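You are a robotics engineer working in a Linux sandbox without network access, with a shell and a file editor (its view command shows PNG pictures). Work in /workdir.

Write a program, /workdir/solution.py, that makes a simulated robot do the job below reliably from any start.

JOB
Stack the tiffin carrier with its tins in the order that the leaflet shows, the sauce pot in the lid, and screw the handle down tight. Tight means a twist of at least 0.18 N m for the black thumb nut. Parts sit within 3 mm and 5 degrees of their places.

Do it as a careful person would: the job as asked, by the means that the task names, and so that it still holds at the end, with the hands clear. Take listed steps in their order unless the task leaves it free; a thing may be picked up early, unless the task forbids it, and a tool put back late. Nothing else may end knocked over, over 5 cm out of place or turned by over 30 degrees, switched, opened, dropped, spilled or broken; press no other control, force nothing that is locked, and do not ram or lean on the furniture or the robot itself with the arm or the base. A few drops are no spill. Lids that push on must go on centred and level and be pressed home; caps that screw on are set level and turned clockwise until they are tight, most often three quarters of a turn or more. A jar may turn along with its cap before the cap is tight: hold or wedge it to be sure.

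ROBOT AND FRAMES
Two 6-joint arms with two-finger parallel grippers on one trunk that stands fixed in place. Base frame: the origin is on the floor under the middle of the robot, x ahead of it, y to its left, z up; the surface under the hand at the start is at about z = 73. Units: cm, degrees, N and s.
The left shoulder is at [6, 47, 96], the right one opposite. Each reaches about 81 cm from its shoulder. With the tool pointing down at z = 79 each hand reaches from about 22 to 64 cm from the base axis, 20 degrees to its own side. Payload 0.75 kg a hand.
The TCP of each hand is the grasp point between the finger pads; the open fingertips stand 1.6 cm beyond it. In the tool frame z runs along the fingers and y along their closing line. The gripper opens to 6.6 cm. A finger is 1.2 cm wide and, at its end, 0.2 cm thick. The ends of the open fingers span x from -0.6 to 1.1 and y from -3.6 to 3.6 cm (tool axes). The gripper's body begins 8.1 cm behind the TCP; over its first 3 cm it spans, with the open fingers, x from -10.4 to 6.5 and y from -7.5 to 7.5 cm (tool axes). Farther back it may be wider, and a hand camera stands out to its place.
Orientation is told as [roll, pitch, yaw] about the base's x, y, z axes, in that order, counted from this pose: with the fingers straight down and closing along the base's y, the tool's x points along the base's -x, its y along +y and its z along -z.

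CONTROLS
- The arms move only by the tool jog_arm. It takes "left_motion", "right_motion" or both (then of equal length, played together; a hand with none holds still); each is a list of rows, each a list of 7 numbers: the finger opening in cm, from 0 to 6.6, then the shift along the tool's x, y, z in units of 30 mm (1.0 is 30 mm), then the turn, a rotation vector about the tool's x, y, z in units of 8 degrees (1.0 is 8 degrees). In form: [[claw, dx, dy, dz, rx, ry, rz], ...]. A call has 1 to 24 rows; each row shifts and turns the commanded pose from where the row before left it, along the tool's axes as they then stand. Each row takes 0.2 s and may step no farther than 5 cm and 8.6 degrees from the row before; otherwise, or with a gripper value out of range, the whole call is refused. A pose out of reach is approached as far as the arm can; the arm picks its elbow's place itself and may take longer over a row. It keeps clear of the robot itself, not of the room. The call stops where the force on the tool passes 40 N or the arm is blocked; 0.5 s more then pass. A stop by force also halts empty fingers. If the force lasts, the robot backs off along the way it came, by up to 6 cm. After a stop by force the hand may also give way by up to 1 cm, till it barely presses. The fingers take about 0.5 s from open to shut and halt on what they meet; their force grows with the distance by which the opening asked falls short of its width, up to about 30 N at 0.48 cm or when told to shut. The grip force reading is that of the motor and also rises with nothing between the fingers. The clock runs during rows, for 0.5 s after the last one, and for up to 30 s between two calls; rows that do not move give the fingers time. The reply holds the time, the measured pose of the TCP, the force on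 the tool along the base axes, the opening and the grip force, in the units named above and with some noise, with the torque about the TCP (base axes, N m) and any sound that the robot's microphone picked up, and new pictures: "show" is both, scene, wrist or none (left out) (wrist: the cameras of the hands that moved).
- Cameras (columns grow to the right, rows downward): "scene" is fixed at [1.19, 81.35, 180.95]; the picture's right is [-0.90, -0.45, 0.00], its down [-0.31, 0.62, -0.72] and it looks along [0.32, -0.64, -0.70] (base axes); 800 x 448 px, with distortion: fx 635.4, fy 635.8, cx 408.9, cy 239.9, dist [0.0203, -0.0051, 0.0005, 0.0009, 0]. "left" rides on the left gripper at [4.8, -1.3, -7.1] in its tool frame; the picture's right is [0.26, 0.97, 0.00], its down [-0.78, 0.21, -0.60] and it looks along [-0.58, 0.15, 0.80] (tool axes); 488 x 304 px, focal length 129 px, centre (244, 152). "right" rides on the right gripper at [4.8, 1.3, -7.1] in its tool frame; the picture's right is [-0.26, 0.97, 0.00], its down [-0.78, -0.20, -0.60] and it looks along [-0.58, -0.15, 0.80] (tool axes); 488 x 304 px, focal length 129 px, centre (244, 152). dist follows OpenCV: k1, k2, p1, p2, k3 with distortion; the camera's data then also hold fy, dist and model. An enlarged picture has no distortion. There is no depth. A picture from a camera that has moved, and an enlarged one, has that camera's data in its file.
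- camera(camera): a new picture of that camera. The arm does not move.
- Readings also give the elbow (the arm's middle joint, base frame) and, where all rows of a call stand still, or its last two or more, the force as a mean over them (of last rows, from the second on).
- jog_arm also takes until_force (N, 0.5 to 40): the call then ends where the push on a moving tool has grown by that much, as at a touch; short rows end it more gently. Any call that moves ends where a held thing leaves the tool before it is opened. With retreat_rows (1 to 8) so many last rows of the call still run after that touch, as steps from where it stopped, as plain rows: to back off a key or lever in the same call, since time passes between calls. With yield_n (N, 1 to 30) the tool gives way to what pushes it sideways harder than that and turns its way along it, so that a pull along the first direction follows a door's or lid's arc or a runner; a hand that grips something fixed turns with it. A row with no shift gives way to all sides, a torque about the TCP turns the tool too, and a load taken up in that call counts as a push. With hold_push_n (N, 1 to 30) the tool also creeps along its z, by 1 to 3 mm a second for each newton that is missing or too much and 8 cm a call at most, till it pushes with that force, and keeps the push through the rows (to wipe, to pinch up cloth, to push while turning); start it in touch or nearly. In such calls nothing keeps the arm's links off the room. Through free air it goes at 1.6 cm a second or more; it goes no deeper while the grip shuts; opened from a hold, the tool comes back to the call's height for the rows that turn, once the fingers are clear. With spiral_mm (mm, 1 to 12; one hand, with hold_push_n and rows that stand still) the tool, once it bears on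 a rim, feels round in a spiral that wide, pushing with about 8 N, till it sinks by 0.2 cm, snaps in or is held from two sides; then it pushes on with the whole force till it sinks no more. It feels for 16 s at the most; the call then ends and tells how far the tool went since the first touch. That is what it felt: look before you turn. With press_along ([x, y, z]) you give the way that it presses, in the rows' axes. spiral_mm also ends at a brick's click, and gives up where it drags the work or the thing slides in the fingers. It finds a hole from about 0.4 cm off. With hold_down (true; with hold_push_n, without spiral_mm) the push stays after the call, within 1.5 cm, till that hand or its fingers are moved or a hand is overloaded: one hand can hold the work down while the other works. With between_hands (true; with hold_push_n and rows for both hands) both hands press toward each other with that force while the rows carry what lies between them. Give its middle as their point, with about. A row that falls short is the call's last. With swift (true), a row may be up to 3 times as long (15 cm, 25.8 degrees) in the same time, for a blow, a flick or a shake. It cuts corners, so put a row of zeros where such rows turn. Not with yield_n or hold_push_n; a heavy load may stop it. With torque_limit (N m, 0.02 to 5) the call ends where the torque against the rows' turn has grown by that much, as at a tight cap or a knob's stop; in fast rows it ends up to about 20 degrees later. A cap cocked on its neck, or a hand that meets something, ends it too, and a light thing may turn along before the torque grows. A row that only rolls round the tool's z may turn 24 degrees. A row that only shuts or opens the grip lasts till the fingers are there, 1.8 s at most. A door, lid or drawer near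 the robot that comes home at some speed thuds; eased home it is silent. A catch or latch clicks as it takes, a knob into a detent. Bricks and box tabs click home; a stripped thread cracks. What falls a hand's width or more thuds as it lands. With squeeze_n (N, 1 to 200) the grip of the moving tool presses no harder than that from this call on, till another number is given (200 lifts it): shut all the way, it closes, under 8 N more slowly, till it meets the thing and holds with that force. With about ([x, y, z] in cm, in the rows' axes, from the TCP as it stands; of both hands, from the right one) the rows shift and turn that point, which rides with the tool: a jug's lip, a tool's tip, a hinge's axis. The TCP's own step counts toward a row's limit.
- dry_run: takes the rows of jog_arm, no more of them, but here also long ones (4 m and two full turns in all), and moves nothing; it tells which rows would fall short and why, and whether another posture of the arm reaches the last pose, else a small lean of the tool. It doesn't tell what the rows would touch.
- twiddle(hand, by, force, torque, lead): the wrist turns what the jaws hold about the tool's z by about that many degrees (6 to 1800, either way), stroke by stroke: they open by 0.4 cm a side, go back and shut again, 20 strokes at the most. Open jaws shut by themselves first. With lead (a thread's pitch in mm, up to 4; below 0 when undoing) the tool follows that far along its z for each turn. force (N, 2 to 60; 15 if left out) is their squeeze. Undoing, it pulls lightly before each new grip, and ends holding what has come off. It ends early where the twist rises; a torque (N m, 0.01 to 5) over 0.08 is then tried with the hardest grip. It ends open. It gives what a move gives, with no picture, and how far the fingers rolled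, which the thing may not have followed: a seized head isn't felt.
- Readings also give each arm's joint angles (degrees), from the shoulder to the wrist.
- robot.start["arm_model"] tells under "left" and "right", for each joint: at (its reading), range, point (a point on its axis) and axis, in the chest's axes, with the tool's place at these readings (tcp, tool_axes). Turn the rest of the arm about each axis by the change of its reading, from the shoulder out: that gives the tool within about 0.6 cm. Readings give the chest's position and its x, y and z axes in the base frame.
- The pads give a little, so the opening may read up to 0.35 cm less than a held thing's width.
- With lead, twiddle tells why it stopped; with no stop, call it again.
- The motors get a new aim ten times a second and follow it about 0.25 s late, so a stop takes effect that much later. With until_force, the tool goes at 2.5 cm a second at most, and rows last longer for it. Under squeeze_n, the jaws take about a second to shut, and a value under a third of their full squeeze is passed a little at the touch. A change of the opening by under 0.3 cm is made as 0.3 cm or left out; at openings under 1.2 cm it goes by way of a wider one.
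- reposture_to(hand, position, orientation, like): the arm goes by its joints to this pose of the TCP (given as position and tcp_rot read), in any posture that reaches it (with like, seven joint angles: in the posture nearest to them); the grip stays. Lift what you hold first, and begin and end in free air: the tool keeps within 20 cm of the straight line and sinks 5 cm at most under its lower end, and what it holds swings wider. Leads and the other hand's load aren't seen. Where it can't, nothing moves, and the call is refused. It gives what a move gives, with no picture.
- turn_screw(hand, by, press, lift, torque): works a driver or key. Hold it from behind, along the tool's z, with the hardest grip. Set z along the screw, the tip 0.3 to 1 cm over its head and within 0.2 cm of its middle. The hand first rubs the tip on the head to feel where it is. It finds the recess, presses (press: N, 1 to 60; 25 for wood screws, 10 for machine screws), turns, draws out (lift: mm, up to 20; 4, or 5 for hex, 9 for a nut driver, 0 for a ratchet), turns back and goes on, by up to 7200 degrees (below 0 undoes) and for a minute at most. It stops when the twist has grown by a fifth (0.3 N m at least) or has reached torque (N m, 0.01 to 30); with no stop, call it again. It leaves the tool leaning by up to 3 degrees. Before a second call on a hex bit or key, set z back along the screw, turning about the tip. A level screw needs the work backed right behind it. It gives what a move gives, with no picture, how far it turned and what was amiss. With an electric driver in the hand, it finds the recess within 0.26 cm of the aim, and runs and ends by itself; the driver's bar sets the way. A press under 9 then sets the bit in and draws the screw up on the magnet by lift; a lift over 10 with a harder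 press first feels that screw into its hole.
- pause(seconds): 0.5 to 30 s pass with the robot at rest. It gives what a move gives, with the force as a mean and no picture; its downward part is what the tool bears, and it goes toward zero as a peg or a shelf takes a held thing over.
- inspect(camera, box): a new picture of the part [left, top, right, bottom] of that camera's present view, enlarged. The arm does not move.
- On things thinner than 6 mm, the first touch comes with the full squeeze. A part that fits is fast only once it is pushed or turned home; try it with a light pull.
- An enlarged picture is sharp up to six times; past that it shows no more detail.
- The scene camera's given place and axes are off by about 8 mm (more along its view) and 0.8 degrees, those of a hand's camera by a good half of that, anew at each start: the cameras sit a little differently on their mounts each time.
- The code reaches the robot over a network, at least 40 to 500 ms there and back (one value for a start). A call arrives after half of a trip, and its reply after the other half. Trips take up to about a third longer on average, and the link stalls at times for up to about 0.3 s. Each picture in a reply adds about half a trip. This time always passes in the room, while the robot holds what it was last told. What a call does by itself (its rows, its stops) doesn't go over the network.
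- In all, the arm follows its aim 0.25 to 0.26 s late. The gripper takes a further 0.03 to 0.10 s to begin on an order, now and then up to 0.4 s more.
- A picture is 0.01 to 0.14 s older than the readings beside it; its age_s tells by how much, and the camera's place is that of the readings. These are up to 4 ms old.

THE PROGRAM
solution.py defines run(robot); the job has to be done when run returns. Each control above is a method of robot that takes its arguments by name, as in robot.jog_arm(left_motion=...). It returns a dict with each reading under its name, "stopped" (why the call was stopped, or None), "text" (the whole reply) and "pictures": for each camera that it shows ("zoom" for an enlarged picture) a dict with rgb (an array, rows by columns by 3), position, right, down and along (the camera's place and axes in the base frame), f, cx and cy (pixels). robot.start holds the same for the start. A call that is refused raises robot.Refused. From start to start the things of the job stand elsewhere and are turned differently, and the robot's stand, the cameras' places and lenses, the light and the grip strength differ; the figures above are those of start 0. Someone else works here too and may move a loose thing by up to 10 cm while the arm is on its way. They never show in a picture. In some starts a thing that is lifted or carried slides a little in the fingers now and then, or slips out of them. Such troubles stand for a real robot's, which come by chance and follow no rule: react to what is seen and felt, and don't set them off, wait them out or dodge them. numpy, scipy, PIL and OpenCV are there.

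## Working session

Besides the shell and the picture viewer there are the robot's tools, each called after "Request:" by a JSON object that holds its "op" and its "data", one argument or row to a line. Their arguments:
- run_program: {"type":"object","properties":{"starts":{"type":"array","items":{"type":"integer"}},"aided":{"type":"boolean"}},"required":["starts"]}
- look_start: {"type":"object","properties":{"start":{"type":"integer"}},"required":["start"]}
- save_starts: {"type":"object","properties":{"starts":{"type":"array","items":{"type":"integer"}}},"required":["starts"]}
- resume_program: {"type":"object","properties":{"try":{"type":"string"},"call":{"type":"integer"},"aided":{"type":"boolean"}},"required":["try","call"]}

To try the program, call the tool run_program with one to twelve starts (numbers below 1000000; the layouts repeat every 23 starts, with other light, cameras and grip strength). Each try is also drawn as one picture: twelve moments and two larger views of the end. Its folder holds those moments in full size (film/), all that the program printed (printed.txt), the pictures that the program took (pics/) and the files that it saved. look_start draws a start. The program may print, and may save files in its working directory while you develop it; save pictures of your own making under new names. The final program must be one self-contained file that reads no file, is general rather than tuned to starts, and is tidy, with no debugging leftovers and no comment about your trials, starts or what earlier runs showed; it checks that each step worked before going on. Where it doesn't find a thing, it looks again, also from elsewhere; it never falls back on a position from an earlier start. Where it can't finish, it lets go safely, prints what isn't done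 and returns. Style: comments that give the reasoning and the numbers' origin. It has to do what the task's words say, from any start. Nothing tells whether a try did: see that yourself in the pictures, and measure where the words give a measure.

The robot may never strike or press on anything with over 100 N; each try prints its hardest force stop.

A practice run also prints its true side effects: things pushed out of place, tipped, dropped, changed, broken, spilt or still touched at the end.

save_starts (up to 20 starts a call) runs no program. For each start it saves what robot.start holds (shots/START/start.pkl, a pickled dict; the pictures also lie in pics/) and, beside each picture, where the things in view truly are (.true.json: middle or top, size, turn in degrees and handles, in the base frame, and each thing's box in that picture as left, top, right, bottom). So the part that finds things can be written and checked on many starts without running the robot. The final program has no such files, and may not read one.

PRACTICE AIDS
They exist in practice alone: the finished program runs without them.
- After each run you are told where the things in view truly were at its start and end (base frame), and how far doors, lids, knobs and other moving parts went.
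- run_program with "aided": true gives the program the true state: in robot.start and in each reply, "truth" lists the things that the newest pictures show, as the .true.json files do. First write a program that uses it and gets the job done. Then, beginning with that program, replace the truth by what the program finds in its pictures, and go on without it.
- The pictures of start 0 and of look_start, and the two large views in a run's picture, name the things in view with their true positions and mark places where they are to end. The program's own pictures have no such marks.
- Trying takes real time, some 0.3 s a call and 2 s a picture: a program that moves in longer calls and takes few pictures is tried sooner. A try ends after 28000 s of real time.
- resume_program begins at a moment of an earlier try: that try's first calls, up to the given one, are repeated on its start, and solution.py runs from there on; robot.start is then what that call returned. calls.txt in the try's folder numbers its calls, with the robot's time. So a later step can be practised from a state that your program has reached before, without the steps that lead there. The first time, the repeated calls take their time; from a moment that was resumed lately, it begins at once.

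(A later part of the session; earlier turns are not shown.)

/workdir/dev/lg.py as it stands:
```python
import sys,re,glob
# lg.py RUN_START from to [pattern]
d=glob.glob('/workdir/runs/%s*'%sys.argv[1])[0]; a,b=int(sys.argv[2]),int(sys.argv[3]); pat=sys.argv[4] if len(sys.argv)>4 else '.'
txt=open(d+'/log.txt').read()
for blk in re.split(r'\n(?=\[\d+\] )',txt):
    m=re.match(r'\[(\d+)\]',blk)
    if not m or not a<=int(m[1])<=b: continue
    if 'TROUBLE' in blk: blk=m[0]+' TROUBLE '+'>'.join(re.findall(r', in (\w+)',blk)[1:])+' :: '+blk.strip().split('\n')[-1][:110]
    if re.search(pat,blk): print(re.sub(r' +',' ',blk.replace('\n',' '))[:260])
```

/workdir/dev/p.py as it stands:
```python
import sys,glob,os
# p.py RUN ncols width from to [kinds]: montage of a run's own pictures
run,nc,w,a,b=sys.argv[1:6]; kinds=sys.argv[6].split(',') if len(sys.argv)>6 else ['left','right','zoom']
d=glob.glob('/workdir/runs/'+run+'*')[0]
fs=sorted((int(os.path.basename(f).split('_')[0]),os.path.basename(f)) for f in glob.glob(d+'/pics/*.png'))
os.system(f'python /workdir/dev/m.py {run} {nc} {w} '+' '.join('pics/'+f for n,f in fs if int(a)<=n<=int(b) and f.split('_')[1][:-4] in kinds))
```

```bash
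cd /workdir && cat src/9a_scout.py; cat src/4_pictures.py
```

```text
# ---------------------------------------------------------------------------
# Looking round
# ---------------------------------------------------------------------------

# Views of the right arm that cover its half of the table from above the rods, with the wrist
# turned enough to tell its errors apart: the TCP's place, its heading, and leans ahead and aside.
VIEWS = [((31, -39, 103), 0, 0, 0), ((51, -39, 103), 0, 8, 0), ((44, -30, 102), 100, 0, 12),
         ((50, -17, 103), 15, 15, 0), ((46, -13, 103), 15, 52, 0), ((33, -13, 103), 0, 0, -8),
         ((42, -26, 102), -75, 0, -10)]
PARTS = [(colour + " tin", "tin") for colour in TIN_COLOURS] + [
    ("lid", "lid"), ("frame", "frame"), ("pot", "pot"), ("handle", "handle"), ("nut 1", "nut"), ("nut 2", "nut")]
GRID = np.dstack([*(np.indices(MAP_SIZE) * CELL + CORNER[:, None, None]), np.full(MAP_SIZE, BOARD_TOP)])
PADS = shift(.2, 0, 1.)         # the middle of the fingertips' hold, in the tool's frame
SLIDE = np.array([.55, .13, .7, 5, 11, 11])     # how far a held thing may have slid and swung there


class Lost(Trouble):
    """A thing is not where it was believed to be."""

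    def __init__(self, thing):
        super().__init__(f"the {thing.name} is not where it was")
        self.thing = thing


def view_pose(arm, place, yaw, ahead, aside):
    return (shift(*np.multiply(place, [1, arm.side, 1])) @ turn_z(arm.side * yaw) @ turn_y(-ahead)
            @ turn_x(arm.side * aside) @ DOWN)


def feet(thing, pose):
    """Points that must be on the board for a thing to rest flat on it."""
    return carry(pose, {"handle": [*RODS, 4.4 * UP], "nut": [.6 * UP, 2 * UP]}.get(thing.kind, [0 * UP]))


def moved_by(thing, pose):
    """How far another pose would take a thing, seen from above; round things have no heading."""
    points = [0 * UP, 2 * UP] if thing.kind in ROUND else RODS
    return np.linalg.norm((carry(pose, points) - carry(thing.pose, points))[:, :2], axis=1).max()


class Scout:
    """Finds the things and keeps track of them."""

    def __init__(self, robot):
        self.left, self.right = self.arms = [Arm(robot, "left"), Arm(robot, "right")]
        self.world = World(self.arms)
        self.part = {name: Thing(name, kind) for name, kind in PARTS}
        self.frame = self.part["frame"]

    def load(self, arm):
        return next((thing for thing in self.world.things if thing.place.hand is arm), None)

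    def other(self, arm):
        return self.left if arm is self.right else self.right

    def travel(self, arm, goal):
        """Takes a hand, with its load, to about a pose, clear of everything."""
        thing, other = self.load(arm), self.other(arm)
        if (np.abs(arm.miss(goal)) < [1.5, 1.5, 1.5, 8, 8, 8]).all():
            return
        room = Room(self.world, thing, added=[(other.blocks(), other.tool)])
        arm.sync()
        poses = route(arm, arm.read, arm.as_read(goal), room, thing and (thing.solids, thing.place.pose))
        if poses is None:
            raise Trouble(f"the {arm.name} hand finds no clear way")
        arm.follow([arm.joints(pose) for pose in poses])

    def park(self, arm):
        if np.linalg.norm(arm.miss(arm.parked)[:3]) > 5:
            self.travel(arm, arm.true(arm.parked))

    def survey(self):
        for arm in self.arms:
            # Tipping the shoulder back lifts the hand, also from the edge of its reach.
            arm.send(sweep(arm, arm.aim, arm.forward(arm.joints(arm.aim) + [0, -10, 0, 0, 5, 0])))
        pictures = []
        for arm in (self.right, self.left):
            arm.send(sweep(arm, arm.aim, arm.parked))
            arm.sync()
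        for arm in self.arms:
            for view in VIEWS:
                arm.send(sweep(arm, arm.aim, view_pose(arm, *view)))
                pictures.append(arm.picture())
            arm.send(sweep(arm, arm.aim, arm.parked))
        self.calibrate(pictures)
        chart = Map(pictures)
        missing = [thing for thing in self.part.values() if not self.find(thing, chart)]
        self.world.lasting = len(self.world.sightings)
        for thing in missing:
            with contextlib.suppress(Trouble):      # it may show once other things have been taken away
                self.seek(thing)

    def calibrate(self, pictures):
        """The board's straight edges, seen in many postures, give the arms' errors."""
        world = self.world
        balance(pictures)
        world.board = Thing("board", "board", Place(find_board(pictures), [3, 3, .01, .02, .02, 3]))
        world.things, world.sightings, world.lasting = [world.board], [], None
        world.refine([board_only(picture) for picture in pictures], [world.board], (6, 6, 3), .25)
        world.sightings.clear()
        if len(world.refine(pictures, [world.board], (1.5, .7), .25)) < len(pictures) / 2:
            raise Trouble("the board's edges don't match the pictures")

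    def read_leaflet(self):
        for arm in (self.right, self.left):
            self.park(self.other(arm))
            self.travel(arm, view_pose(arm, *VIEWS[4]))
            zoom = arm.zoom(arm.picture(), on_leaflet(self.world.board.pose, 10, 5), 15)
            order = zoom and read_order(zoom, self.world.board.pose)
            if order:
                return order
        raise Trouble("the leaflet can't be read")

    def resting(self, thing, pose):
        """The place of a thing at about `pose`. Away from the board's edge it rests flat, on the board or the table."""
        how = posture(thing.kind, pose)
        if thing.kind == "nut" and how == LYING:
            pose = pose @ roll_to(-pose[2])
        rest = RESTS[thing.kind][how]
        plane = pose @ inv(rest)
        on_board = self.world.inside(feet(thing, pose)).min() > .8
        on_table = self.world.inside(carry(pose, skin(thing.solids))).max() < -.2
        z = BOARD_TOP if on_board else TABLE_TOP
        if (on_board or on_table) and tilt(plane) < 5 and plane[2, 3] < z + 1:
            return Place(levelled(plane, z) @ rest, own_axes(FLAT, rest))
        return Place(pose, own_axes(LOOSE, rest))

    def find(self, thing, chart):
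        """Searches a map for a thing, upright or else lying, on the table where nothing else is known to be."""
        world = self.world
        x, y, _ = np.moveaxis(GRID - world.board.pose[:3, 3], -1, 0)
        free = (world.inside(GRID) > -13) & (x > -21) & ((x < 19) | (np.abs(y) > 30))       # not on the leaflet
        for other in world.things:
            if other not in (thing, world.board) and not other.place.hand and other.pose[2, 3] < BOARD_TOP + 3:
                taken = {"nut": 2.2, "pot": 3, "handle": 1.5}.get(other.kind, 5.5)
                free &= np.linalg.norm(GRID[..., :2] - other.pose[:2, 3], axis=2) > taken
        kind, colour, top = thing.top
        for rest in RESTS[kind][:INVERTED]:
            score, headings = search(chart, kind, colour, top @ rest)
            cell = np.unravel_index(np.where(free, score, -9).argmax(), MAP_SIZE)
            plane = shift(*GRID[cell]) @ turn_z(headings[cell])
            debug("search", thing.name, score[cell], pp(plane))
            if score[cell] < (1 if kind == "nut" else thing.match):     # shadows pass for a nut up to 0.9
                continue
            if kind == "nut":       # too small to be fitted from afar; it is examined before it is taken
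                thing.place = self.resting(thing, levelled(plane, world.ground(GRID[cell])) @ rest)
            elif not self.verify(thing, plane @ rest, chart.pictures):
                continue
            world.things += [thing] * (thing not in world.things)
            return True
        return False

    def verify(self, thing, guess, pictures):
        """Gives a thing the place near a guess where it fits the pictures. False if it doesn't."""
        world, before = self.world, thing.place
        # Of the two headings that look alike, keep to the one that the thing had.
        if before and not tilt(guess) and np.cos((heading(guess) - heading(thing.pose)) * RAD) < 0:
            guess = guess @ turn_z(180)
        rough = thing.place = Place(guess, own_axes(LOOSE, guess))
        world.refine(pictures, [thing], (1.2, .8), .4)
        thing.place = self.resting(thing, thing.pose)
        world.sightings = [sighting for sighting in world.sightings if sighting.place is not rough]
        matches = world.refine(pictures, [thing], (.5,), .4)
        debug("found", thing.name, pp(thing.pose), np.array(matches))
        if max(matches, default=0) < thing.match:
            world.sightings = [sighting for sighting in world.sightings if sighting.place is not thing.place]
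            thing.place = before
        return thing.place is not before

    def seek(self, thing):
        """Looks for a thing from one view after another, beginning where it was last seen."""
        last = thing.pose if thing.place else self.world.board.pose
        views = [(arm, view_pose(arm, *view)) for arm in self.arms if not self.load(arm) for view in VIEWS]
        pictures = []
        for arm, view in sorted(views, key=lambda item: apart(item[1], last)):
            if not self.load(self.other(arm)):
                self.park(self.other(arm))
            self.travel(arm, view)
            pictures.append(arm.picture())
            if self.find(thing, Map(pictures)):
                return
        raise Trouble(f"the {thing.name} is not to be seen")

    def examine(self, nut, picture):
        """The best fit of a nut in any posture. Black on black, its collar shows only in an enlarged picture."""
        world, place, options = self.world, nut.place, []
        middle = carry(nut.pose, 1.2 * UP)
        zoom = picture.arm.zoom(picture, middle, 3.5) or picture
        for how, rest in enumerate(RESTS["nut"]):
            plane = shift(*middle[:2], world.ground(middle)) @ turn_z(heading(place.pose @ inv(rest)))
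            spread = own_axes([.8, .8, .4, 6, 6, 25 if how == LYING else .1], rest)
            for angle in range(0, 360, 45 if how == LYING else 360):
                nut.place = self.resting(nut, plane @ turn_z(angle) @ rest)
                likely = np.minimum(spread, 5 * nut.place.spread)
                fit = world.fit(zoom, nut, .2, world.explore([zoom], nut, nut.pose, likely, shift(z=1.2), 1500))
                if fit:
                    # Edges found count for a posture and edges missed against it. An inverted
                    # nut has much the outline of an upright one, but of one that is 6 mm too low.
                    sunk = carry(nut.pose - zoom.camera() @ fit.found, UP)[2]
                    options.append(((fit.match - .5) * len(fit.points) / (1 + (sunk / .5) ** 2), fit))
        nut.place = place
        debug("examined", np.array([o[0] for o in options]))
        return max(options, key=lambda option: option[0], default=(0, None))[1]

    def confirm(self, thing, picture):
        """Measures a standing thing anew. False if it was moved or has fallen over; it has then been found again."""
        world = self.world
        fits = ([self.examine(thing, picture)] if thing.kind == "nut"
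                else [world.fit(picture, thing, doubt) for doubt in (.4, 1.2)])
        best = max(filter(None, fits), key=lambda fit: fit.match, default=None)
        if best and best.match > thing.match:
            found = best.picture.camera() @ best.found
            toppled = posture(thing.kind, found) != posture(thing.kind, thing.pose)
            moved, place = moved_by(thing, found), self.resting(thing, found)
            if moved > .3 or toppled or thing.kind == "nut" or place.spread.min() < thing.place.spread.min() / 2:
                thing.place = place     # else the earlier pictures still count
            world.sightings.append(Sighting(best, thing.place))
            world.adjust()
            debug("confirm", thing.name, best.match, "moved", moved, pp(thing.pose))
            return moved < 1.5 and not toppled
        debug("confirm failed", thing.name, best and best.match)
        if not self.find(thing, Map([picture])):
            raise Lost(thing)
        return False

    def track(self, thing, picture, witnesses=()):
        """Measures how a held thing sits in the fingers, in a picture from that hand.

        From one side, a swung thing can look much like a straight one. So each guess is also
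        held against the other camera's pictures, and has to fit the better the larger the slip is.
        """
        world, hand, before, options = self.world, thing.place.hand, thing.place.pose, []
        pivot = inv(before) @ PADS
        pivot[:2, 3] = 0        # on the thing's axis, about which a tin turns as its wall slides along
        for pictures in [[], [picture], [picture, *witnesses]][:2 + bool(witnesses)]:
            fit = world.fit(picture, thing, .25, world.explore(pictures, thing, thing.pose, SLIDE, pivot, 3000))
            if fit:
                pose = hand.lens() @ fit.found
                seen = [other.match for view in witnesses if (other := world.fit(view, thing, .3, hand.tool @ pose))]
                slip = np.abs(to_vector(inv(before @ pivot) @ pose @ pivot) / SLIDE).sum()
                options.append((fit.match + .5 * np.mean(seen or 0) - .04 * slip, fit, pose))
        _, fit, pose = max(options, key=lambda option: option[0], default=(0, None, None))
        if not fit or fit.match < .6:
            raise Lost(thing)
        thing.place = Place(pose, HELD, hand)
        world.sightings.append(Sighting(fit, thing.place))
        debug("track", thing.name, fit.match, np.array([o[0] for o in options]), to_vector(inv(before @ pivot) @ pose @ pivot))
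# ---------------------------------------------------------------------------
# Pictures, and fitting a shape to the edges in one
# ---------------------------------------------------------------------------

def camera_pose(data):
    u, _, v = np.linalg.svd(np.c_[data["right"], data["down"], data["along"]])
    pose = shift(*data["position"])
    pose[:3, :3] = u @ v
    return pose


class Picture:
    """A picture from a hand's camera, whole or enlarged."""

    def __init__(self, data, arm):
        self.rgb, self.f, self.arm, self.stance = data["rgb"], data["f"], arm, arm.stance
        self.centre = np.array([data["cx"], data["cy"]]) - .5
        self.read = camera_pose(data) @ inv(arm.mount)
        # The root evens out the grain between dark and bright parts.
        self.smooth = cv2.GaussianBlur(16 * np.sqrt(self.rgb.astype(np.float32) + 8), (0, 0), .8)
        self.gap, self.free = arm.gap, self._beside_fingers(arm.gap)

    def _beside_fingers(self, gap):
        mask = np.zeros(self.rgb.shape[:2], np.uint8)
        for piece in fingers(gap):
            corners = self.pixels(carry(inv(self.arm.lens()), piece))
            cv2.fillConvexPoly(mask, cv2.convexHull(corners.astype(np.int32)), 1)
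        # A margin of 2.5 degrees covers what isn't known of the camera's mount.
        return cv2.distanceTransform(1 - mask, cv2.DIST_L2, 3) > 2.5 * RAD * self.f

    def tool(self):
        return self.arm.true(self.read) @ self.stance.pose

    def camera(self):
        return self.tool() @ self.arm.lens()

    def pose_of(self, thing):
        """Where a thing was when the picture was taken."""
        return self.tool() @ thing.place.pose if thing.place.hand is self.arm else thing.pose

    def pixels(self, points):
        """The pixels of points given in the camera's frame."""
        return self.centre + self.f * points[..., :2] / np.maximum(points[..., 2:], .1)

    def shows(self, points):
        pixels = self.pixels(points)
        inner = np.clip(pixels, 3, np.subtract(self.free.shape[::-1], 4))
        u, v = inner.astype(int).T
        # The camera sits 1.3 cm off the hand's middle: fingers that are open farther hide nothing between them.
        between = (np.abs(carry(self.arm.lens(), points)[:, 1]) < self.gap / 2) & (self.gap > 2.2)
        return (points[:, 2] > 1) & (inner == pixels).all(1) & (self.free[v, u] | between)

    def project(self, pose, points, directions):
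        """Edge points in the camera's frame, their pixels and the edges' normals in the picture."""
        points = carry(pose, points)
        pixels = self.pixels(points)
        along = self.pixels(points + .01 * directions @ pose[:3, :3].T) - pixels
        along /= np.linalg.norm(along, axis=1, keepdims=True) + 1e-12
        return points, pixels, np.c_[-along[:, 1], along[:, 0]]

    def nearest_edges(self, pixels, normals, reach):
        """How far along each normal an edge lies, preferring strong and near ones, and a weight for it."""
        steps = np.arange(-reach - 2, reach + 2.1, .5)
        profile = 0
        for aside in (-1.2, 0, 1.2):
            line = (pixels + aside * normals[:, ::-1] * [1, -1])[:, None] + steps[:, None] * normals[:, None]
            profile += cv2.remap(self.smooth, line.astype(np.float32), None, cv2.INTER_LINEAR,
                                 borderMode=cv2.BORDER_REPLICATE) / 3
        slope = np.linalg.norm(profile[:, 2:] - profile[:, :-2], axis=2)
        before, here, after, steps = slope[:, :-2], slope[:, 1:-1], slope[:, 2:], steps[2:-2]
        peak = (here >= before) & (here > after) & (here > 2.5)     # the grain gives slopes up to about 2
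        best = (peak * here / (here + 12) * np.exp(-.5 * (steps / (.6 * reach)) ** 2)).argmax(1)
        before, here, after, peak = (a[np.arange(len(best)), best] for a in (before, here, after, peak))
        offset = steps[best] + .25 * (before - after) / np.minimum(before - 2 * here + after, -1e-6)
        return np.where(peak, offset, reach), peak * here / (here + 10)

    def outline(self, solids, pose, hidden):
        """The edge points, and their directions, that show of a shape at `pose` in the camera's frame."""
        eye = inv(pose)[:3, 3]
        nearest = min(solid.distance(eye[None])[0] for solid in solids)
        points, directions = outline(solids, eye, max(2.5 * nearest / self.f, .03),
                                     lambda p: self.shows(carry(pose, p)))
        if len(points):
            keep = ~hidden(points)
            points, directions = points[keep], directions[keep]
        # One point to three pixels, so that a far edge counts for no more than it shows.
        keep = np.unique(self.pixels(carry(pose, points)) // 3, axis=0, return_index=True)[1]
        return points[keep], directions[keep]

    def edge_distances(self):
        """For each of eight directions, how many pixels it is to the nearest edge that faces so."""
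        slopes = cv2.Sobel(self.smooth, -1, 1, 0) + 1j * cv2.Sobel(self.smooth, -1, 0, 1)
        slope = np.sqrt((slopes ** 2).sum(2))       # over the three colours; Sobel gives eight times the slope
        edges = cv2.Canny(slope.real.astype(np.int16), slope.imag.astype(np.int16), 16, 24, L2gradient=True) > 0
        facing = [np.abs(np.sin(np.angle(slope) - a)) < .3 for a in np.arange(8) * np.pi / 8]
        return np.array([cv2.distanceTransform(np.uint8(~(edges & ok)), cv2.DIST_L2, 3) for ok in facing])

    def scores(self, poses, points, directions, blur):
        """For many poses at once, the share of an outline that has a fitting edge within about `blur` pixels."""
        turns = poses[:, :3, :3].transpose(0, 2, 1).astype(np.float32)
        seen = np.float32(points) @ turns + np.float32(poses[:, None, :3, 3])
        along = np.float32(directions) @ turns
        along = along[..., :2] * seen[..., 2:] - seen[..., :2] * along[..., 2:]
        facing = np.rint(np.arctan2(along[..., 0], -along[..., 1]) * 8 / np.pi).astype(int) % 8
        pixels = np.clip(np.rint(self.pixels(seen)), 0, np.subtract(self.free.shape[::-1], 1)).astype(int)
        return (1 / (1 + (self.edge_distances[facing, pixels[..., 1], pixels[..., 0]] / blur) ** 2)).mean(1)

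    def fit(self, points, directions, pose, spread, reach):
        """Moves an outline, at `pose` in the camera's frame, onto the edges within `reach` pixels of it."""
        moved, prior = np.zeros(6), np.diag(1 / np.square(spread))
        for limit in np.geomspace(max(reach, 2), 2, 4 + int(3 * np.log2(max(reach, 2) / 2))):
            pose = pose @ from_vector(step) if moved.any() else pose
            seen, pixels, normals = self.project(pose, points, directions)
            offsets, weights = self.nearest_edges(pixels, normals, limit)
            across = np.c_[normals, -(normals * seen[:, :2]).sum(1) / seen[:, 2]] * self.f / seen[:, 2:]
            across = across @ pose[:3, :3]
            slopes = np.c_[across, np.cross(points, across) * RAD]
            step = np.zeros(6)
            for scale in (limit / 2, limit / 3, limit / 5, limit / 5):
                # An edge is found to about half a pixel; strays count less.
                weighted = slopes.T * weights / (1 + ((offsets - slopes @ step) / scale) ** 2) / .5 ** 2
                step = np.linalg.solve(weighted @ slopes + prior, weighted @ offsets - prior @ moved)
            moved += step + 1e-12
        match = np.mean((np.abs(offsets - slopes @ step) < .8) & (weights > 0))
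        return Fit(self, pose, weighted @ slopes, weighted @ offsets, step, match, points)


class Fit:
    """What one picture tells of a shape's pose: a quadratic cost round `pose` in the camera's frame."""

    def __init__(self, picture, pose, information, pull, step, match, points):
        self.picture, self.pose, self.match, self.points = picture, pose, match, points
        self.information = information + 1e-3 * np.eye(6)
        self.best = np.linalg.solve(self.information, pull + 1e-3 * step)
        self.found = pose @ from_vector(step)
```

View /workdir/runs/055_start137/film.png

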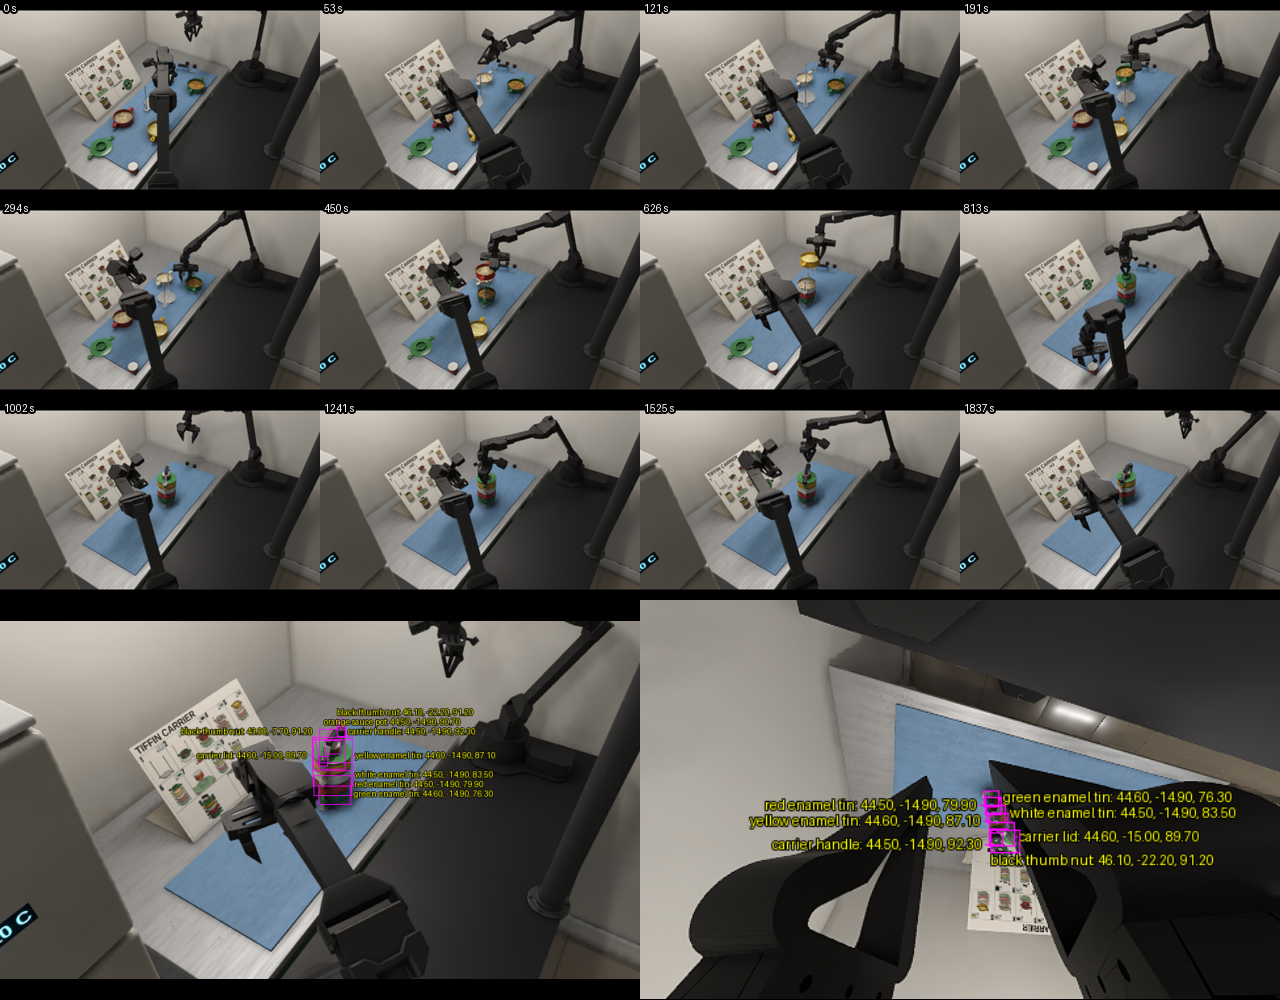

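```bash
cd /workdir && cat dev/m.py; ls runs/051_start1*/ | head -30; python dev/lg.py 051_start120 0 3000 'gauge|take nut|sits handle|caught|tighten' | head -80
```

```text
import sys,glob,cv2,numpy as np
# m.py run_dir [ncols width] patterns...
d=glob.glob('/workdir/runs/'+sys.argv[1]+'*')[0];nc=int(sys.argv[2]);w=int(sys.argv[3]);fs=[]
for p in sys.argv[4:]: fs+=sorted(glob.glob(f'{d}/{p}' if '/' in p else f'{d}/rep/{p.zfill(4) if p.isdigit() else p}*.png'))
ims=[]
for f in fs:
    i=cv2.imread(f);i=cv2.resize(i,(w,int(i.shape[0]*w/i.shape[1])),interpolation=cv2.INTER_AREA if w<i.shape[1] else cv2.INTER_CUBIC);cv2.putText(i,f.split('/')[-1][:-4],(3,14),0,.5,(0,0,255),1);ims.append(i)
H=max(i.shape[0] for i in ims);o=np.zeros((H*((len(ims)+nc-1)//nc),w*nc,3),np.uint8)
for k,a in enumerate(ims): o[k//nc*H:k//nc*H+a.shape[0],k%nc*w:k%nc*w+w]=a
cv2.imwrite('/workdir/pics/a.png',o);print(len(fs))
runs/051_start120/:
calls.txt
film
film.png
log.txt
moves.txt
pics
printed.txt
rep
solution.py

runs/051_start121/:
calls.txt
film
film.png
log.txt
moves.txt
pics
printed.txt
rep
solution.py

runs/051_start122/:
calls.txt
film
film.png
log.txt
moves.txt
pics
printed.txt
[569] sits handle [ 0.09 -0.8 0.87 0.09 -0.42 0.8 ] 0.17
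[587] caught [0.9 0.92 0.91 0.91 0.33 0.42] [ 44.59 -12.89 89.84] h-59.3 t0.8
[592] sits handle [ 0.33 -0.75 1.01 0.33 -0.4 1.04] 0.19
[614] caught [0.87 0.87 0.87 0.85 0.32 0.4 ] [ 44.56 -12.9 89.84] h-59.2 t0.5
[619] sits handle [ 0.62 -0.78 1.1 0.62 -0.92 0.69] 0.21
[624] gauge 0.92 [ 44.57 -12.88 73.8 ] h121.0 t0.0 [-0.07 1.11 6.7 ]
[627] take nut [-0.02 0.03 0.07 0.23 -0.12 0.21] [-6.6 -8.5 -1.7]
[636] gauge 0.92 [ 44.54 -12.93 73.8 ] h120.2 t0.1 [-0.1 1.24 5.88]
[643] take nut [-0. -0.02 0.13 -0.09 0.02 -0.43] [ 2.7 3. -0.4]
[652] gauge 0.92 [ 44.43 -12.86 73.8 ] h121.7 t0.0 [-0.3 0.91 5.28]
[659] take nut [ 0.05 0.03 0.03 -0.06 -0.29 0.1 ] [ 0.5 0.5 -0.9]
[668] gauge 0.95 [ 44.3 -12.82 73.8 ] h122.0 t0.0 [-0.1 1.07 4.31]
[674] take nut [ 0.05 -0.02 0.05 -0.01 -0.24 -0.06] [4.3 5.9 0.2]
[683] gauge 0.9 [ 44.18 -12.88 73.79] h123.2 t0.1 [0.45 0.74 4.04]
[688] take nut [ 0.04 0.01 0.07 0.03 -0.16 0.02] [7. 9.4 1.1]
[697] gauge 0.93 [ 44.08 -12.8 73.79] h123.7 t0.1 [0.55 0.73 3.14]
[702] take nut [ 0.04 0.01 0.02 0.04 -0.31 -0.15] [ 0. 0.3 -0.4]
[711] gauge 0.91 [ 44.01 -12.78 73.8 ] h124.1 t0.1 [0.51 0.78 2.23]
[718] take nut [ 0.01 -0.01 0.05 0.08 0.05 0.03] [ 3.5 3.4 -1.3]
[727] gauge 0.94 [ 43.82 -12.75 73.79] h125.3 t0.1 [0.6 0.34 1.99]
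[730] take nut [-0.02 -0. 0.09 -0.06 0.13 -0.02] [2.4 2.9 1.2]
[777] caught [0.79 0.75 0.77 0.79 0.36 0.39] [ 43.88 -12.62 89.97] h-54.5 t1.8
[782] sits handle [-0.66 0.51 4.95 -0.52 -1.9 -0.97] 2.33
[787] gauge 0.98 [ 43.79 -12.67 73.8 ] h125.4 t0.0 [ 1.84 -0.58 4.93]
[790] take nut [ 0.02 -0.01 -0.09 0.07 0.1 0.38] [1.3 1.1 2.4]
[799] gauge 0.99 [ 43.86 -12.8 73.8 ] h125.1 t0.0 [ 1.67 -0.76 4.19]
[805] take nut [ 0.02 -0.04 -0.03 -0.41 0.15 0.22] [ 0.5 -0.1 -0.5]
[814] gauge 0.98 [ 43.89 -12.9 73.8 ] h125.3 t0.1 [ 0.77 -0.01 2.98]
[819] take nut [ 0.02 0.04 0.05 0.05 -0.06 -0.12] [-1.1 -1. 0.2]
[828] gauge 0.96 [ 43.91 -13.03 73.81] h124.4 t0.1 [0.43 0.46 2.37]
[830] take nut [ 0.02 0.04 0.02 0.18 -0.13 -0.05] [2.3 1.1 3.8]
[839] gauge 0.97 [ 43.88 -13.1 73.81] h123.9 t0.1 [0.29 0.35 2.16]
[841] take nut [-0.02 0.04 0. 0.04 0.24 -0.1 ] [ 0. -1. 0.8]
[850] gauge 0.98 [ 43.91 -13.22 73.8 ] h123.7 t0.0 [ 0.69 -0.08 2.32]
[852] take nut [-0.04 0.01 0.08 -0.11 0.13 0.29] [0.4 1.8 1.8]
[861] gauge 0.95 [ 43.91 -13.29 73.8 ] h123.5 t0.0 [ 0.48 -0.28 1.97]
[869] take nut [ 0.02 0.01 0.04 -0.18 -0.08 0.14] [ 1.3 0.3 -1.1]
[883] tighten [ 43.93 -13.39 73.8 ] h122.6 t0.0
[889] take nut [ 0.02 -0.03 0.03 0.23 0.17 -0.27] [5.3 3.3 0.2]
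[927] tighten [ 43.89 -13.29 73.81] h121.7 t0.1
[934] take nut [ 0.07 -0.04 -0.21 -0.07 -0.19 -0.06] [-0.1 -0.8 -1.4]
[954] tighten [ 43.86 -13.45 73.8 ] h121.5 t0.0
[959] take nut [-0.02 -0.01 -0.04 -0.58 -0.24 0.19] [ 3.7 2.5 -0.4]
```

```bash
cd /workdir && head -3 runs/065_start143/calls.txt; tail -12 runs/065_start143/calls.txt; head -c 1500 runs/065_start143/printed.txt; ls -t dev | head -12; cat dev/r8.py | head -60; cat dev/vis.py | head -60
```

```text
1 1.8 s jog_arm
2 3.1 s jog_arm
3 4.7 s jog_arm
815 1071.0 s jog_arm
816 1071.9 s jog_arm
817 1072.7 s jog_arm
818 1072.8 s camera
819 1073.0 s camera
820 1073.3 s inspect
821 1073.5 s inspect
822 1075.0 s jog_arm
823 1075.1 s camera
824 1075.3 s camera
825 1075.6 s inspect
826 1075.8 s inspect
time: 1072.7
left_position: [44.42, 4.16, 97.83]
left_tcp_rot: [15.3, -47.1, -118.3]
left_ft_force: [0.2, 0.0, -0.7]
left_ft_torque: [0.0, -0.01, 0.02]
left_finger_gap: 6.6
left_grip_force: 0.0
left_joint angles: [34.6, 30.2, 0.0, 75.3, 51.1, 59.8, -98.2]
left_elbow: [22.58, 35.5, 118.91]
right_position: [48.01, -19.46, 94.39]
right_tcp_rot: [-2.7, -0.1, -176.7]
right_ft_force: [2.3, -1.2, 4.6]
right_ft_torque: [0.08, -0.21, 0.0]
right_finger_gap: 3.81
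right_grip_force: 0.2
right_joint angles: [32.3, 30.0, 0.0, 68.8, 2.4, 79.9, -151.4]
right_elbow: [23.1, -36.21, 118.97]
right joints allow a turn about the tool's z of: [320.0, -20.0]
chest position: [-0.01, 0.01, 95.99]
chest axes: [[1.0, 0.0, 0.0], [0.0, 1.0, 0.0], [0.0, 0.0, 1.0]]
    carrier lid [43.3, -12.6, 89.8] 129.0 0
    carrier handle [43.2, -12.6, 92.4] 129.0 0
    black thumb nut [47.9, -18.4, 91.8] -105.0 0
    black thumb nut [38.7, -6.8, 91.3] -3.0 0
    carrier frame [43.3, -12.6, 83.0] -51.0 0
time: 1075.0
left_position: [44.42, 4.16, 97.83]
left_tcp_rot: [15.3, -47.1, -118.3]
left_ft_force: [0.9, 0.0, 0.9]
left_mean force: [-0.12, -0.1, -0.04]
left_ft_torque: [0.03, 0.03, -0.03]
left_finger_gap: 6.6
left_grip_force: 0.0
left_joint angles: [34.6, 30.2, 0.0, 75.3, 51.1, 59.8, -98.2]
left_elbow: [22.58, 35.5, 118.91]
right_position: [47.81, -19.29, 94.46]
right_tcp_rot: [-2.8, -0.4, -176.6]
right_ft_force: [2.0, -0.3, 6.4]
right_mean force: [1.89, -0.12, 6.32]
right_ft_torque: [0.01, -0.22, -0.03]
right_finger_x5.py
x4.py
x3.py
x2.py
x1.py
x0.py
p.py
r8.py
t43.py
t42.py
clean.py
r7.py
def rest(job, until):
    try:
        for _ in range(10):
            if job.part[until] not in job.fitted or job.unfitted()[0].name in ('pot', 'handle'):
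                job.persist(job.fit_next); save(job,'installed '+job.fitted[-1].name)
    except Trouble as e: print('GIVE UP',e)
    job.finished=True; job.leave()
def run(robot):
    t=robot.start['time']; print(t)
    if t>1000:
        job = load(robot, '/workdir/runs/051_start122/rep/observe_680.pkl'); job.join(job.part['handle'])
        job.persist(job.check_top)
        return rest(job, 'nut 1')
    rim = t>690
    job = load(robot, '/workdir/runs/051_start126/rep/observe_443.pkl' if rim else '/workdir/runs/051_start129/rep/observe_452.pkl')
    pot, seat, arm = job.part['pot'], job.seat['pot'], job.right
    off = inv(seat.pose)[:3,:3] @ ([1.0, 1.2, 0] if rim else [1.5, -4.75, 0])
    s2 = seat._replace(pose=seat.pose @ shift(*off))
    arm.settle(job.over(pot, s2, 2.), .2); arm.settle(job.over(pot, s2, 1.15 if rim else 0), .1, 3, .3)
    pot.place = Place(job.frame.pose @ seat.pose, HELD); arm.grip(6.2); arm.move(shift(z=4) @ arm.tool, .5)
    job.look(False); job.join(pot)
    if rim:
        # skip the check before the handle, so that the handle has to come off again
        check, job.check_top = job.check_top, lambda: None
        _s = save
        globals()['save'] = lambda *a, **k: None
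        job.persist(job.fit_next); del job.check_top
        globals()['save'] = _s
        debug('HANDLE ON')
    rest(job, 'nut 1' if rim else 'handle')
import numpy as np, cv2
from kin import *
class Cyl:
    def __init__(s,r,z0,z1,x=0.,bore=0.,edges='tbsh'):
        s.r,s.z0,s.z1,s.x,s.bore,s.edges=r,z0,z1,x,bore,edges
    def samples(s,eye,n=None):
        P,D=[],[]
        for key,r,z in (('t',s.r,s.z1),('b',s.r,s.z0),('h',s.bore,s.z1),('u',s.bore,s.z0)):
            if key in s.edges and r>0:
                a=np.linspace(0,2*np.pi,n or int(24+22*r),endpoint=False)
                P.append(np.c_[s.x+r*np.cos(a),r*np.sin(a),np.full_like(a,z)]);D.append(np.c_[-np.sin(a),np.cos(a),0*a])
        d=np.hypot(eye[0]-s.x,eye[1])
        if 's' in s.edges:
            m=n//6 if n else int(3+(s.z1-s.z0)*5)
            z=s.z0+(np.arange(m)+.5)/m*(s.z1-s.z0)
            for sg in (1,-1):
                a=np.arctan2(eye[1],eye[0]-s.x)+sg*np.arccos(min(1,s.r/d))
                P.append(np.c_[np.full(m,s.x+s.r*np.cos(a)),np.full(m,s.r*np.sin(a)),z]);D.append(np.tile([0,0,1.],(m,1)))
        return P,D
    def hides(s,P,eye,g):
        d=eye-P;o=P-[s.x,0,0]
        lo,hi=slab(o[:,2],d[:,2],s.z0-g,s.z1+g)
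        a,b=disc(o,d,s.r+g);lo=np.maximum(np.maximum(lo,a),0);hi=np.minimum(np.minimum(hi,b),1)
        hit=lo<hi
        if s.bore>g:
            a,b=disc(o,d,s.bore-g);hit&=(lo<a)|(hi>b)
        return hit
    def holds(s,P,g):
        r=np.hypot(P[:,0]-s.x,P[:,1])
        return (r<s.r+g)&(r>s.bore-g)&(P[:,2]>s.z0-g)&(P[:,2]<s.z1+g)
def slab(o,d,a,b):
    d=np.where(np.abs(d)<1e-9,1e-9,d);t,u=(a-o)/d,(b-o)/d
    return np.minimum(t,u),np.maximum(t,u)
def disc(o,d,r):
    a=d[:,0]**2+d[:,1]**2+1e-12;b=o[:,0]*d[:,0]+o[:,1]*d[:,1];c=o[:,0]**2+o[:,1]**2-r*r
    q=b*b-a*c;w=np.sqrt(np.maximum(q,0))
    return np.where(q>0,(-b-w)/a,9.),np.where(q>0,(-b+w)/a,-9.)
class Box:
    def __init__(s,x,y,z,R=None,edges='xyz'):
        b=np.array([x,y,z],float);s.c=b.mean(1);s.h=np.abs(b[:,1]-b[:,0])/2;s.R=np.eye(3) if R is None else R;s.edges=edges
    def samples(s,eye,n=None):
        P,D=[],[]
        for k in range(3):
            if 'xyz'[k] not in s.edges: continue
            m=n//6 if n else int(2+min(s.h[k],10)*8);t=((np.arange(m)+.5)/m*2-1)
            for i in (1,-1):
                for j in (1,-1):
                    p=np.roll(np.c_[t,np.full(m,i),np.full(m,j)],k,1)*s.h
                    P.append(p@s.R.T+s.c);D.append(np.tile(s.R[:,k],(m,1)))
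        return P,D
    def hides(s,P,eye,g):
        lo,hi=slab((P-s.c)@s.R,(eye-P)@s.R,-s.h-g,s.h+g)
        return np.maximum(lo.max(1),0)<np.minimum(hi.min(1),1)
    def holds(s,P,g): return (np.abs((P-s.c)@s.R)<s.h+g).all(1)
def outline(solids,eye,n=None,keep=None):
    PP,DD,K=[],[],[]
    for s in solids:
        P,D=s.samples(eye,n)
        if not P: continue
        P,D=np.vstack(P),np.vstack(D);PP.append(P);DD.append(D)
```

```bash
cd /workdir && sed -n 780,830p runs/055_start143/calls.txt | awk '{printf "%s:%s ", $1,$4}'; echo; python dev/p.py 055_start143 4 420 792 826; cat dev/t43.py | head -50; cat dev/t42.py | head -40
```

```text
780:jog_arm 781:jog_arm 782:jog_arm 783:jog_arm 784:jog_arm 785:jog_arm 786:jog_arm 787:jog_arm 788:camera 789:camera 790:inspect 791:inspect 792:jog_arm 793:jog_arm 794:camera 795:camera 796:inspect 797:camera 798:camera 799:inspect 800:inspect 801:inspect 802:camera 803:camera 804:inspect 805:jog_arm 806:camera 807:camera 808:inspect 809:inspect 810:jog_arm 811:jog_arm 812:jog_arm 813:jog_arm 814:jog_arm 815:jog_arm 816:jog_arm 817:jog_arm 818:jog_arm 819:jog_arm 820:jog_arm 821:jog_arm 822:jog_arm 823:jog_arm 824:camera 825:camera 826:inspect 827:camera 828:camera 829:inspect 830:inspect 
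21
exec(open('/workdir/dev/bench.py').read())
import time
def go(run,n,at):
    job,a,k=state(run,'observe',n); rp=Replay(run,at)
    for arm in job.arms: arm.robot=rp
    job.watch=job.hover=lambda:None
    h=job.part['pot']
    if h in job.fitted: job.detach(h)
    else: h.place=Place(job.frame.pose@job.seat['pot'].pose,HELD)
    t=time.time(); r=job.caught(h); print(run,at,r,to_vector(inv(job.frame.pose@job.seat['pot'].pose)@h.pose),round(time.time()-t,1))
go('051_start122',650,647)
go('051_start122',776,776)
go('051_start122',517,517)
go('051_start120',429,429)
go('051_start120',563,563)
exec(open('/workdir/dev/bench.py').read())
LOG[0]=QUIET
import sys
for run,n in states(sys.argv[1],'observe'):
    job,a,k=state(run,'observe',n)
    th=a[0]
    if th.place.hand or th.kind not in('handle','pot','lid'): continue
    at=n-3 if th.kind=='handle' and glob.glob('%s/rep/%04d_zoom.png'%(rd(run),n)) else n
    rp=Replay(run,at)
    for arm in job.arms: arm.robot=rp
    job.watch=job.hover=lambda:None
    pot=job.part['pot'];seat=job.seat['pot']
    if pot in job.fitted: job.detach(pot)
    else: pot.place=Place(job.frame.pose@seat.pose,HELD)
    try:
        zs=job.close_ups(job.look(False)[0],pot.pose,seat)
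        fits=[job.world.fit(z,pot,.3) for z in zs]
        print(run,n,th.kind,[(round(z.f),f and round(f.match,2),f and len(f.points)) for z,f in zip(zs,fits)],flush=True)
    except Trouble as e: print(run,n,th.kind,e)
```

View /workdir/pics/a.png

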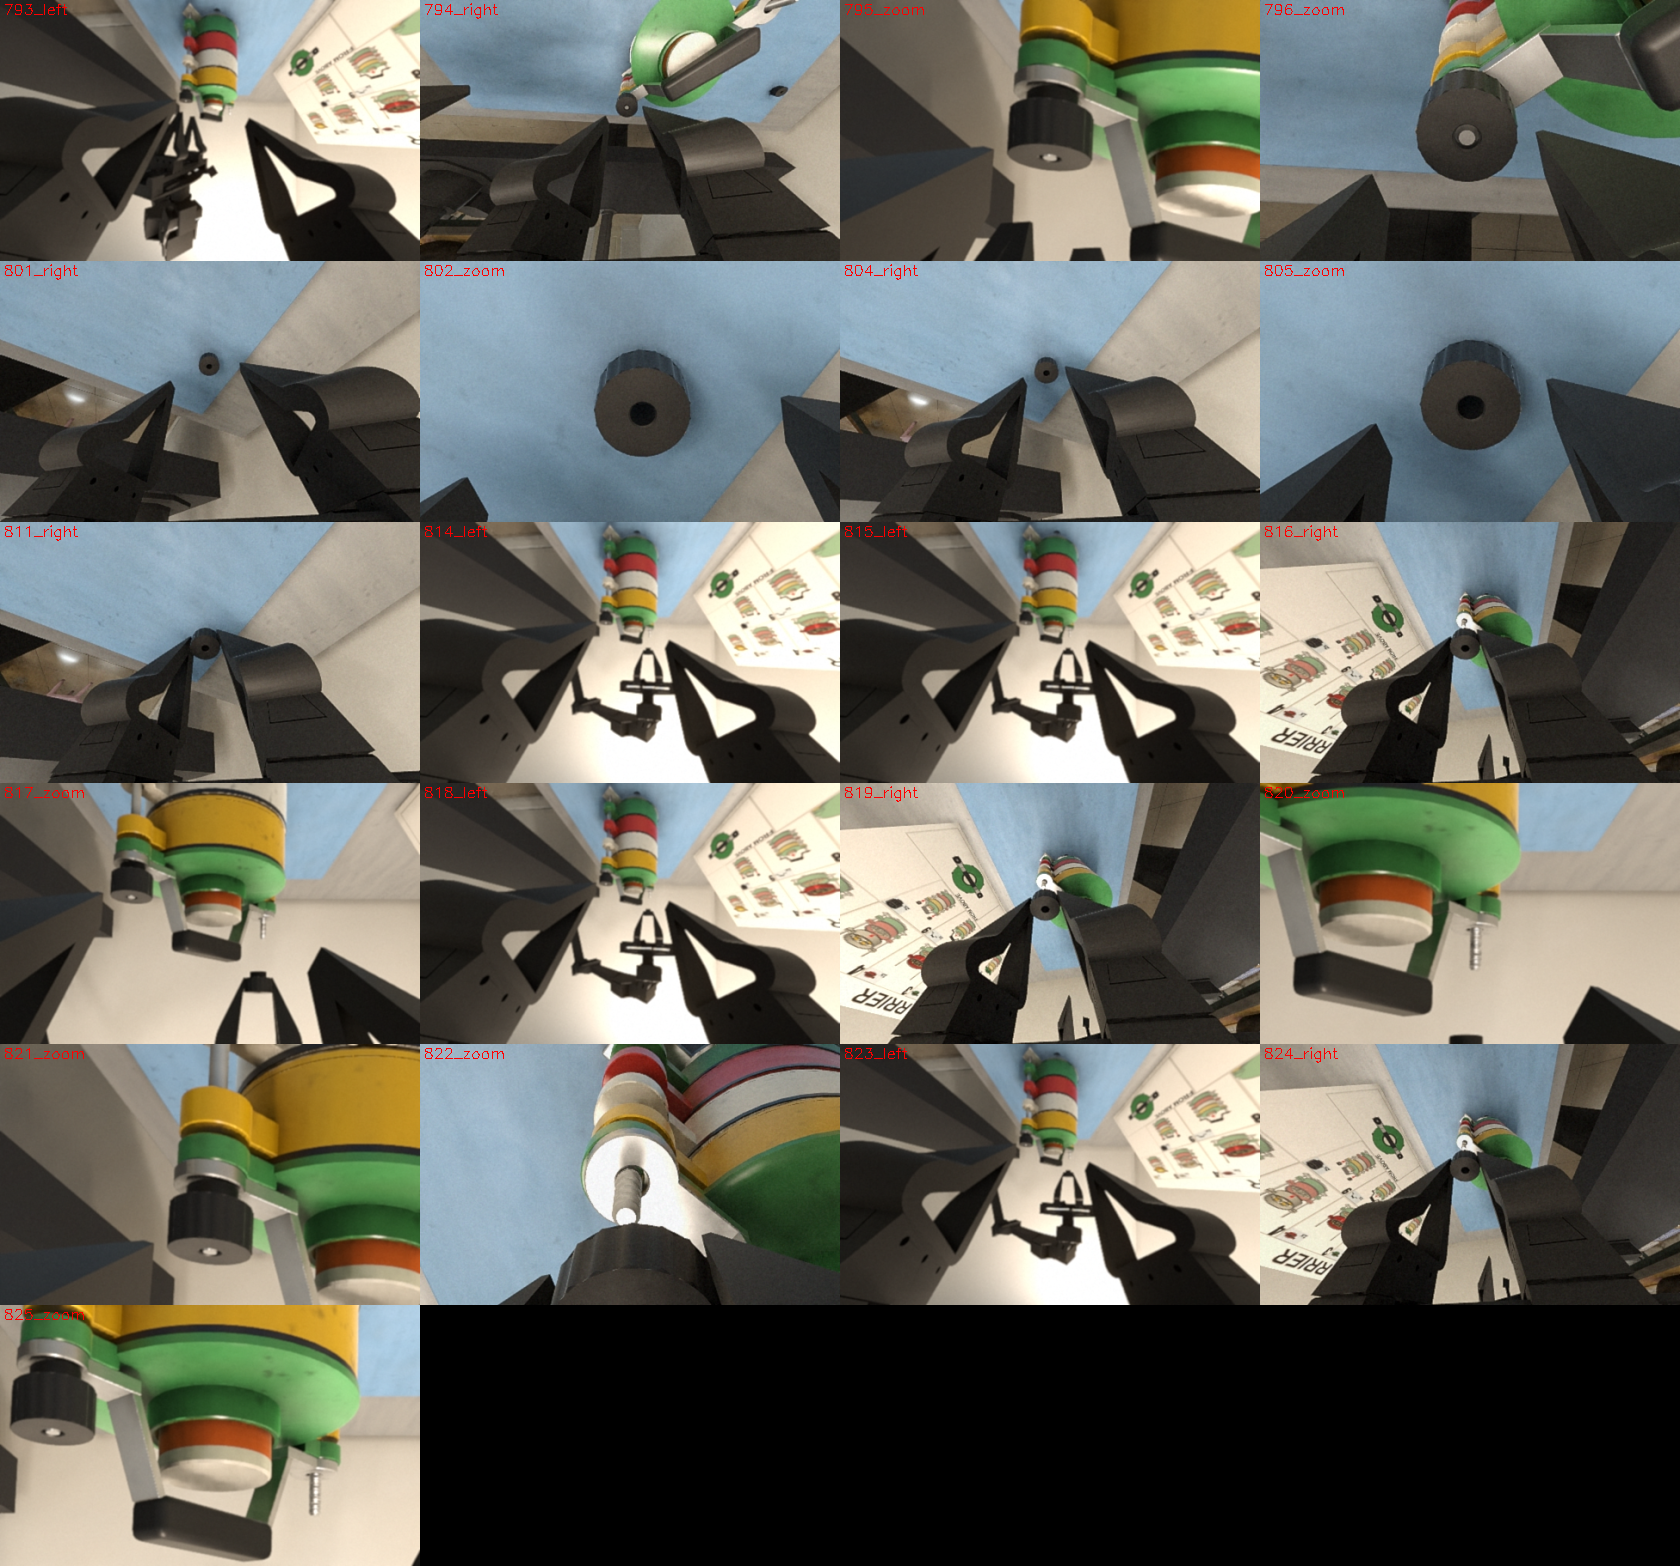

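```bash
cd /workdir && python - <<'E'
import glob,os,json
d='runs/055_start143'
fs=sorted((int(os.path.basename(f).split('_')[0]),os.path.basename(f)) for f in glob.glob(d+'/pics/*.png'))
calls=[l.split() for l in open(d+'/calls.txt')]
pc=[int(c[0]) for c in calls if c[3] in('camera','inspect')]
print(len(fs),len(pc),fs[:5])
fs=[f for f in fs if f[0]>0]
print(len(fs))
for c,f in zip(pc,fs):
    if 785<c<835: print(c,f)
E
cat dev/bench.py
```

```text
613 610 [(0, '000_left.png'), (0, '000_right.png'), (0, '000_scene.png'), (10, '010_left.png'), (12, '012_left.png')]
610
788 (843, '843_left.png')
789 (844, '844_right.png')
790 (845, '845_zoom.png')
791 (846, '846_zoom.png')
794 (849, '849_left.png')
795 (850, '850_right.png')
796 (851, '851_zoom.png')
797 (852, '852_left.png')
798 (854, '854_right.png')
799 (855, '855_zoom.png')
800 (856, '856_zoom.png')
801 (857, '857_zoom.png')
802 (858, '858_left.png')
803 (859, '859_right.png')
804 (860, '860_zoom.png')
806 (862, '862_left.png')
807 (863, '863_right.png')
808 (864, '864_zoom.png')
809 (865, '865_zoom.png')
824 (880, '880_left.png')
825 (881, '881_right.png')
826 (882, '882_zoom.png')
827 (883, '883_left.png')
828 (884, '884_right.png')
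829 (885, '885_zoom.png')
830 (886, '886_zoom.png')
831 (887, '887_zoom.png')
832 (888, '888_left.png')
833 (889, '889_right.png')
834 (890, '890_zoom.png')
exec(open('/workdir/dev/t17.py').read().split("if __name__")[0])
class Replay:
    """Serves the pictures logged right after call n."""
    def __init__(s,run,n,skip=False):
        s.pics=[];s.n=n;s.run=run
        have=lambda k: glob.glob('%s/rep/%04d_*.png'%(rd(run),k))
        while skip and not have(n+1): n+=1
        while have(n+1): n+=1;s.pics.append(rep(run,n))
    def camera(s,camera):
        s.n+=1;return {'pictures':{camera:next(p for k,p in s.pics if k==camera)}}
    def inspect(s,camera,box):
        w=s.camera(camera)['pictures'][camera];c=np.reshape(box,(2,2)).mean(0)
        zs=[p for k,p in s.pics if k=='zoom' and np.linalg.norm(np.subtract(p['position'],w['position']))<2]
        if not zs: return {'pictures':{'zoom':w}}
        mid=lambda p: np.array([w['cx'],w['cy']])+(np.array([244,152])-[p['cx'],p['cy']])*w['f']/p['f']
        return {'pictures':{'zoom':min(zs,key=lambda p:np.linalg.norm(mid(p)-c))}}
def states(pattern,name,top=1400):
    out=[]
    for d in sorted(glob.glob('/workdir/runs/'+pattern)):
        out+=[(d.split('/')[-1],n) for n in sorted(int(f.split('_')[-1][:-4]) for f in glob.glob(d+'/rep/%s_*'%name)) if n<top]
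    return out
def state(run,name,n,skip=False):
    SEEN.clear();job,(a,k)=load(Replay(run,n,skip),'%s/rep/%s_%d.pkl'%(rd(run),name,n),extra=True);return job,a,k
import os
QUIET=open(os.devnull,'w')
```

```bash
cd /workdir && python dev/p.py 055_start143 3 560 862 882; cat dev/t17.py | head -40
```

```text
7
exec(open('/workdir/dev/off.py').read())
def marks(W,p,t,k,im=None):
    P=inv(p.camera())@p.pose_of(t);f=W.fit(p,t,.01)
    if im is None: im=draw(p,[],k)
    if not f: return im
    eye=inv(P)[:3,3];pts,dirs=outline(t.solids,eye,max(.05,3*np.linalg.norm(P[:3,3])/p.f/k*1.5),lambda x:p.shows(carry(P,x)))
    for o in W.things:
        if o not in(t,W.board):
            for s in o.solids: kp=~s.hides(carry(inv(o.pose)@t.pose,pts),carry(inv(o.pose),p.camera()[:3,3]),0.);pts,dirs=pts[kp],dirs[kp]
    _,px,nm=p.project(P,pts,dirs);off,w=p.nearest_edges(px,nm,2);ok=(np.abs(off)<.8)&(w>0)
    im=draw(p,px[ok],k,im,(0,255,255));return draw(p,px[~ok],k,im,(0,0,255))
def crop(p,im,t,k,w=640,h=480):
    c=(p.pixels(carry(inv(p.camera())@p.pose_of(t),[[0,0,2]]))[0]*k).astype(int);x=np.clip(c[0]-w//2,0,im.shape[1]-w);y=np.clip(c[1]-h//2,0,im.shape[0]-h);return im[y:y+h,x:x+w]
def obs(run,n):
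    SEEN.clear();job,a,kw=replay(run,'observe',n)
    try: job.observe(*a,**kw)
    except Exception as e: print('EXC',repr(e))
    return job,a[0],list(SEEN)
if __name__=='__main__':
    ims=[]
    for spec in sys.argv[1:]:
        s,n=spec.split(':');run='036_start'+s if '_' not in s else s
        n=max(int(f.split('_')[-1][:-4]) for f in glob.glob(rd(run)+'/rep/observe_*') if int(f.split('_')[-1][:-4])<int(n))
        job,t,ps=obs(run,n)
        for p,k in zip(ps[:3],(4,3,1.6)):
            im=marks(job.world,p,t,k)
            if k!=3: im=marks(job.world,p,job.frame,k,im)
            ims.append(crop(p,im,t,k))
    sheet(ims,3)
```

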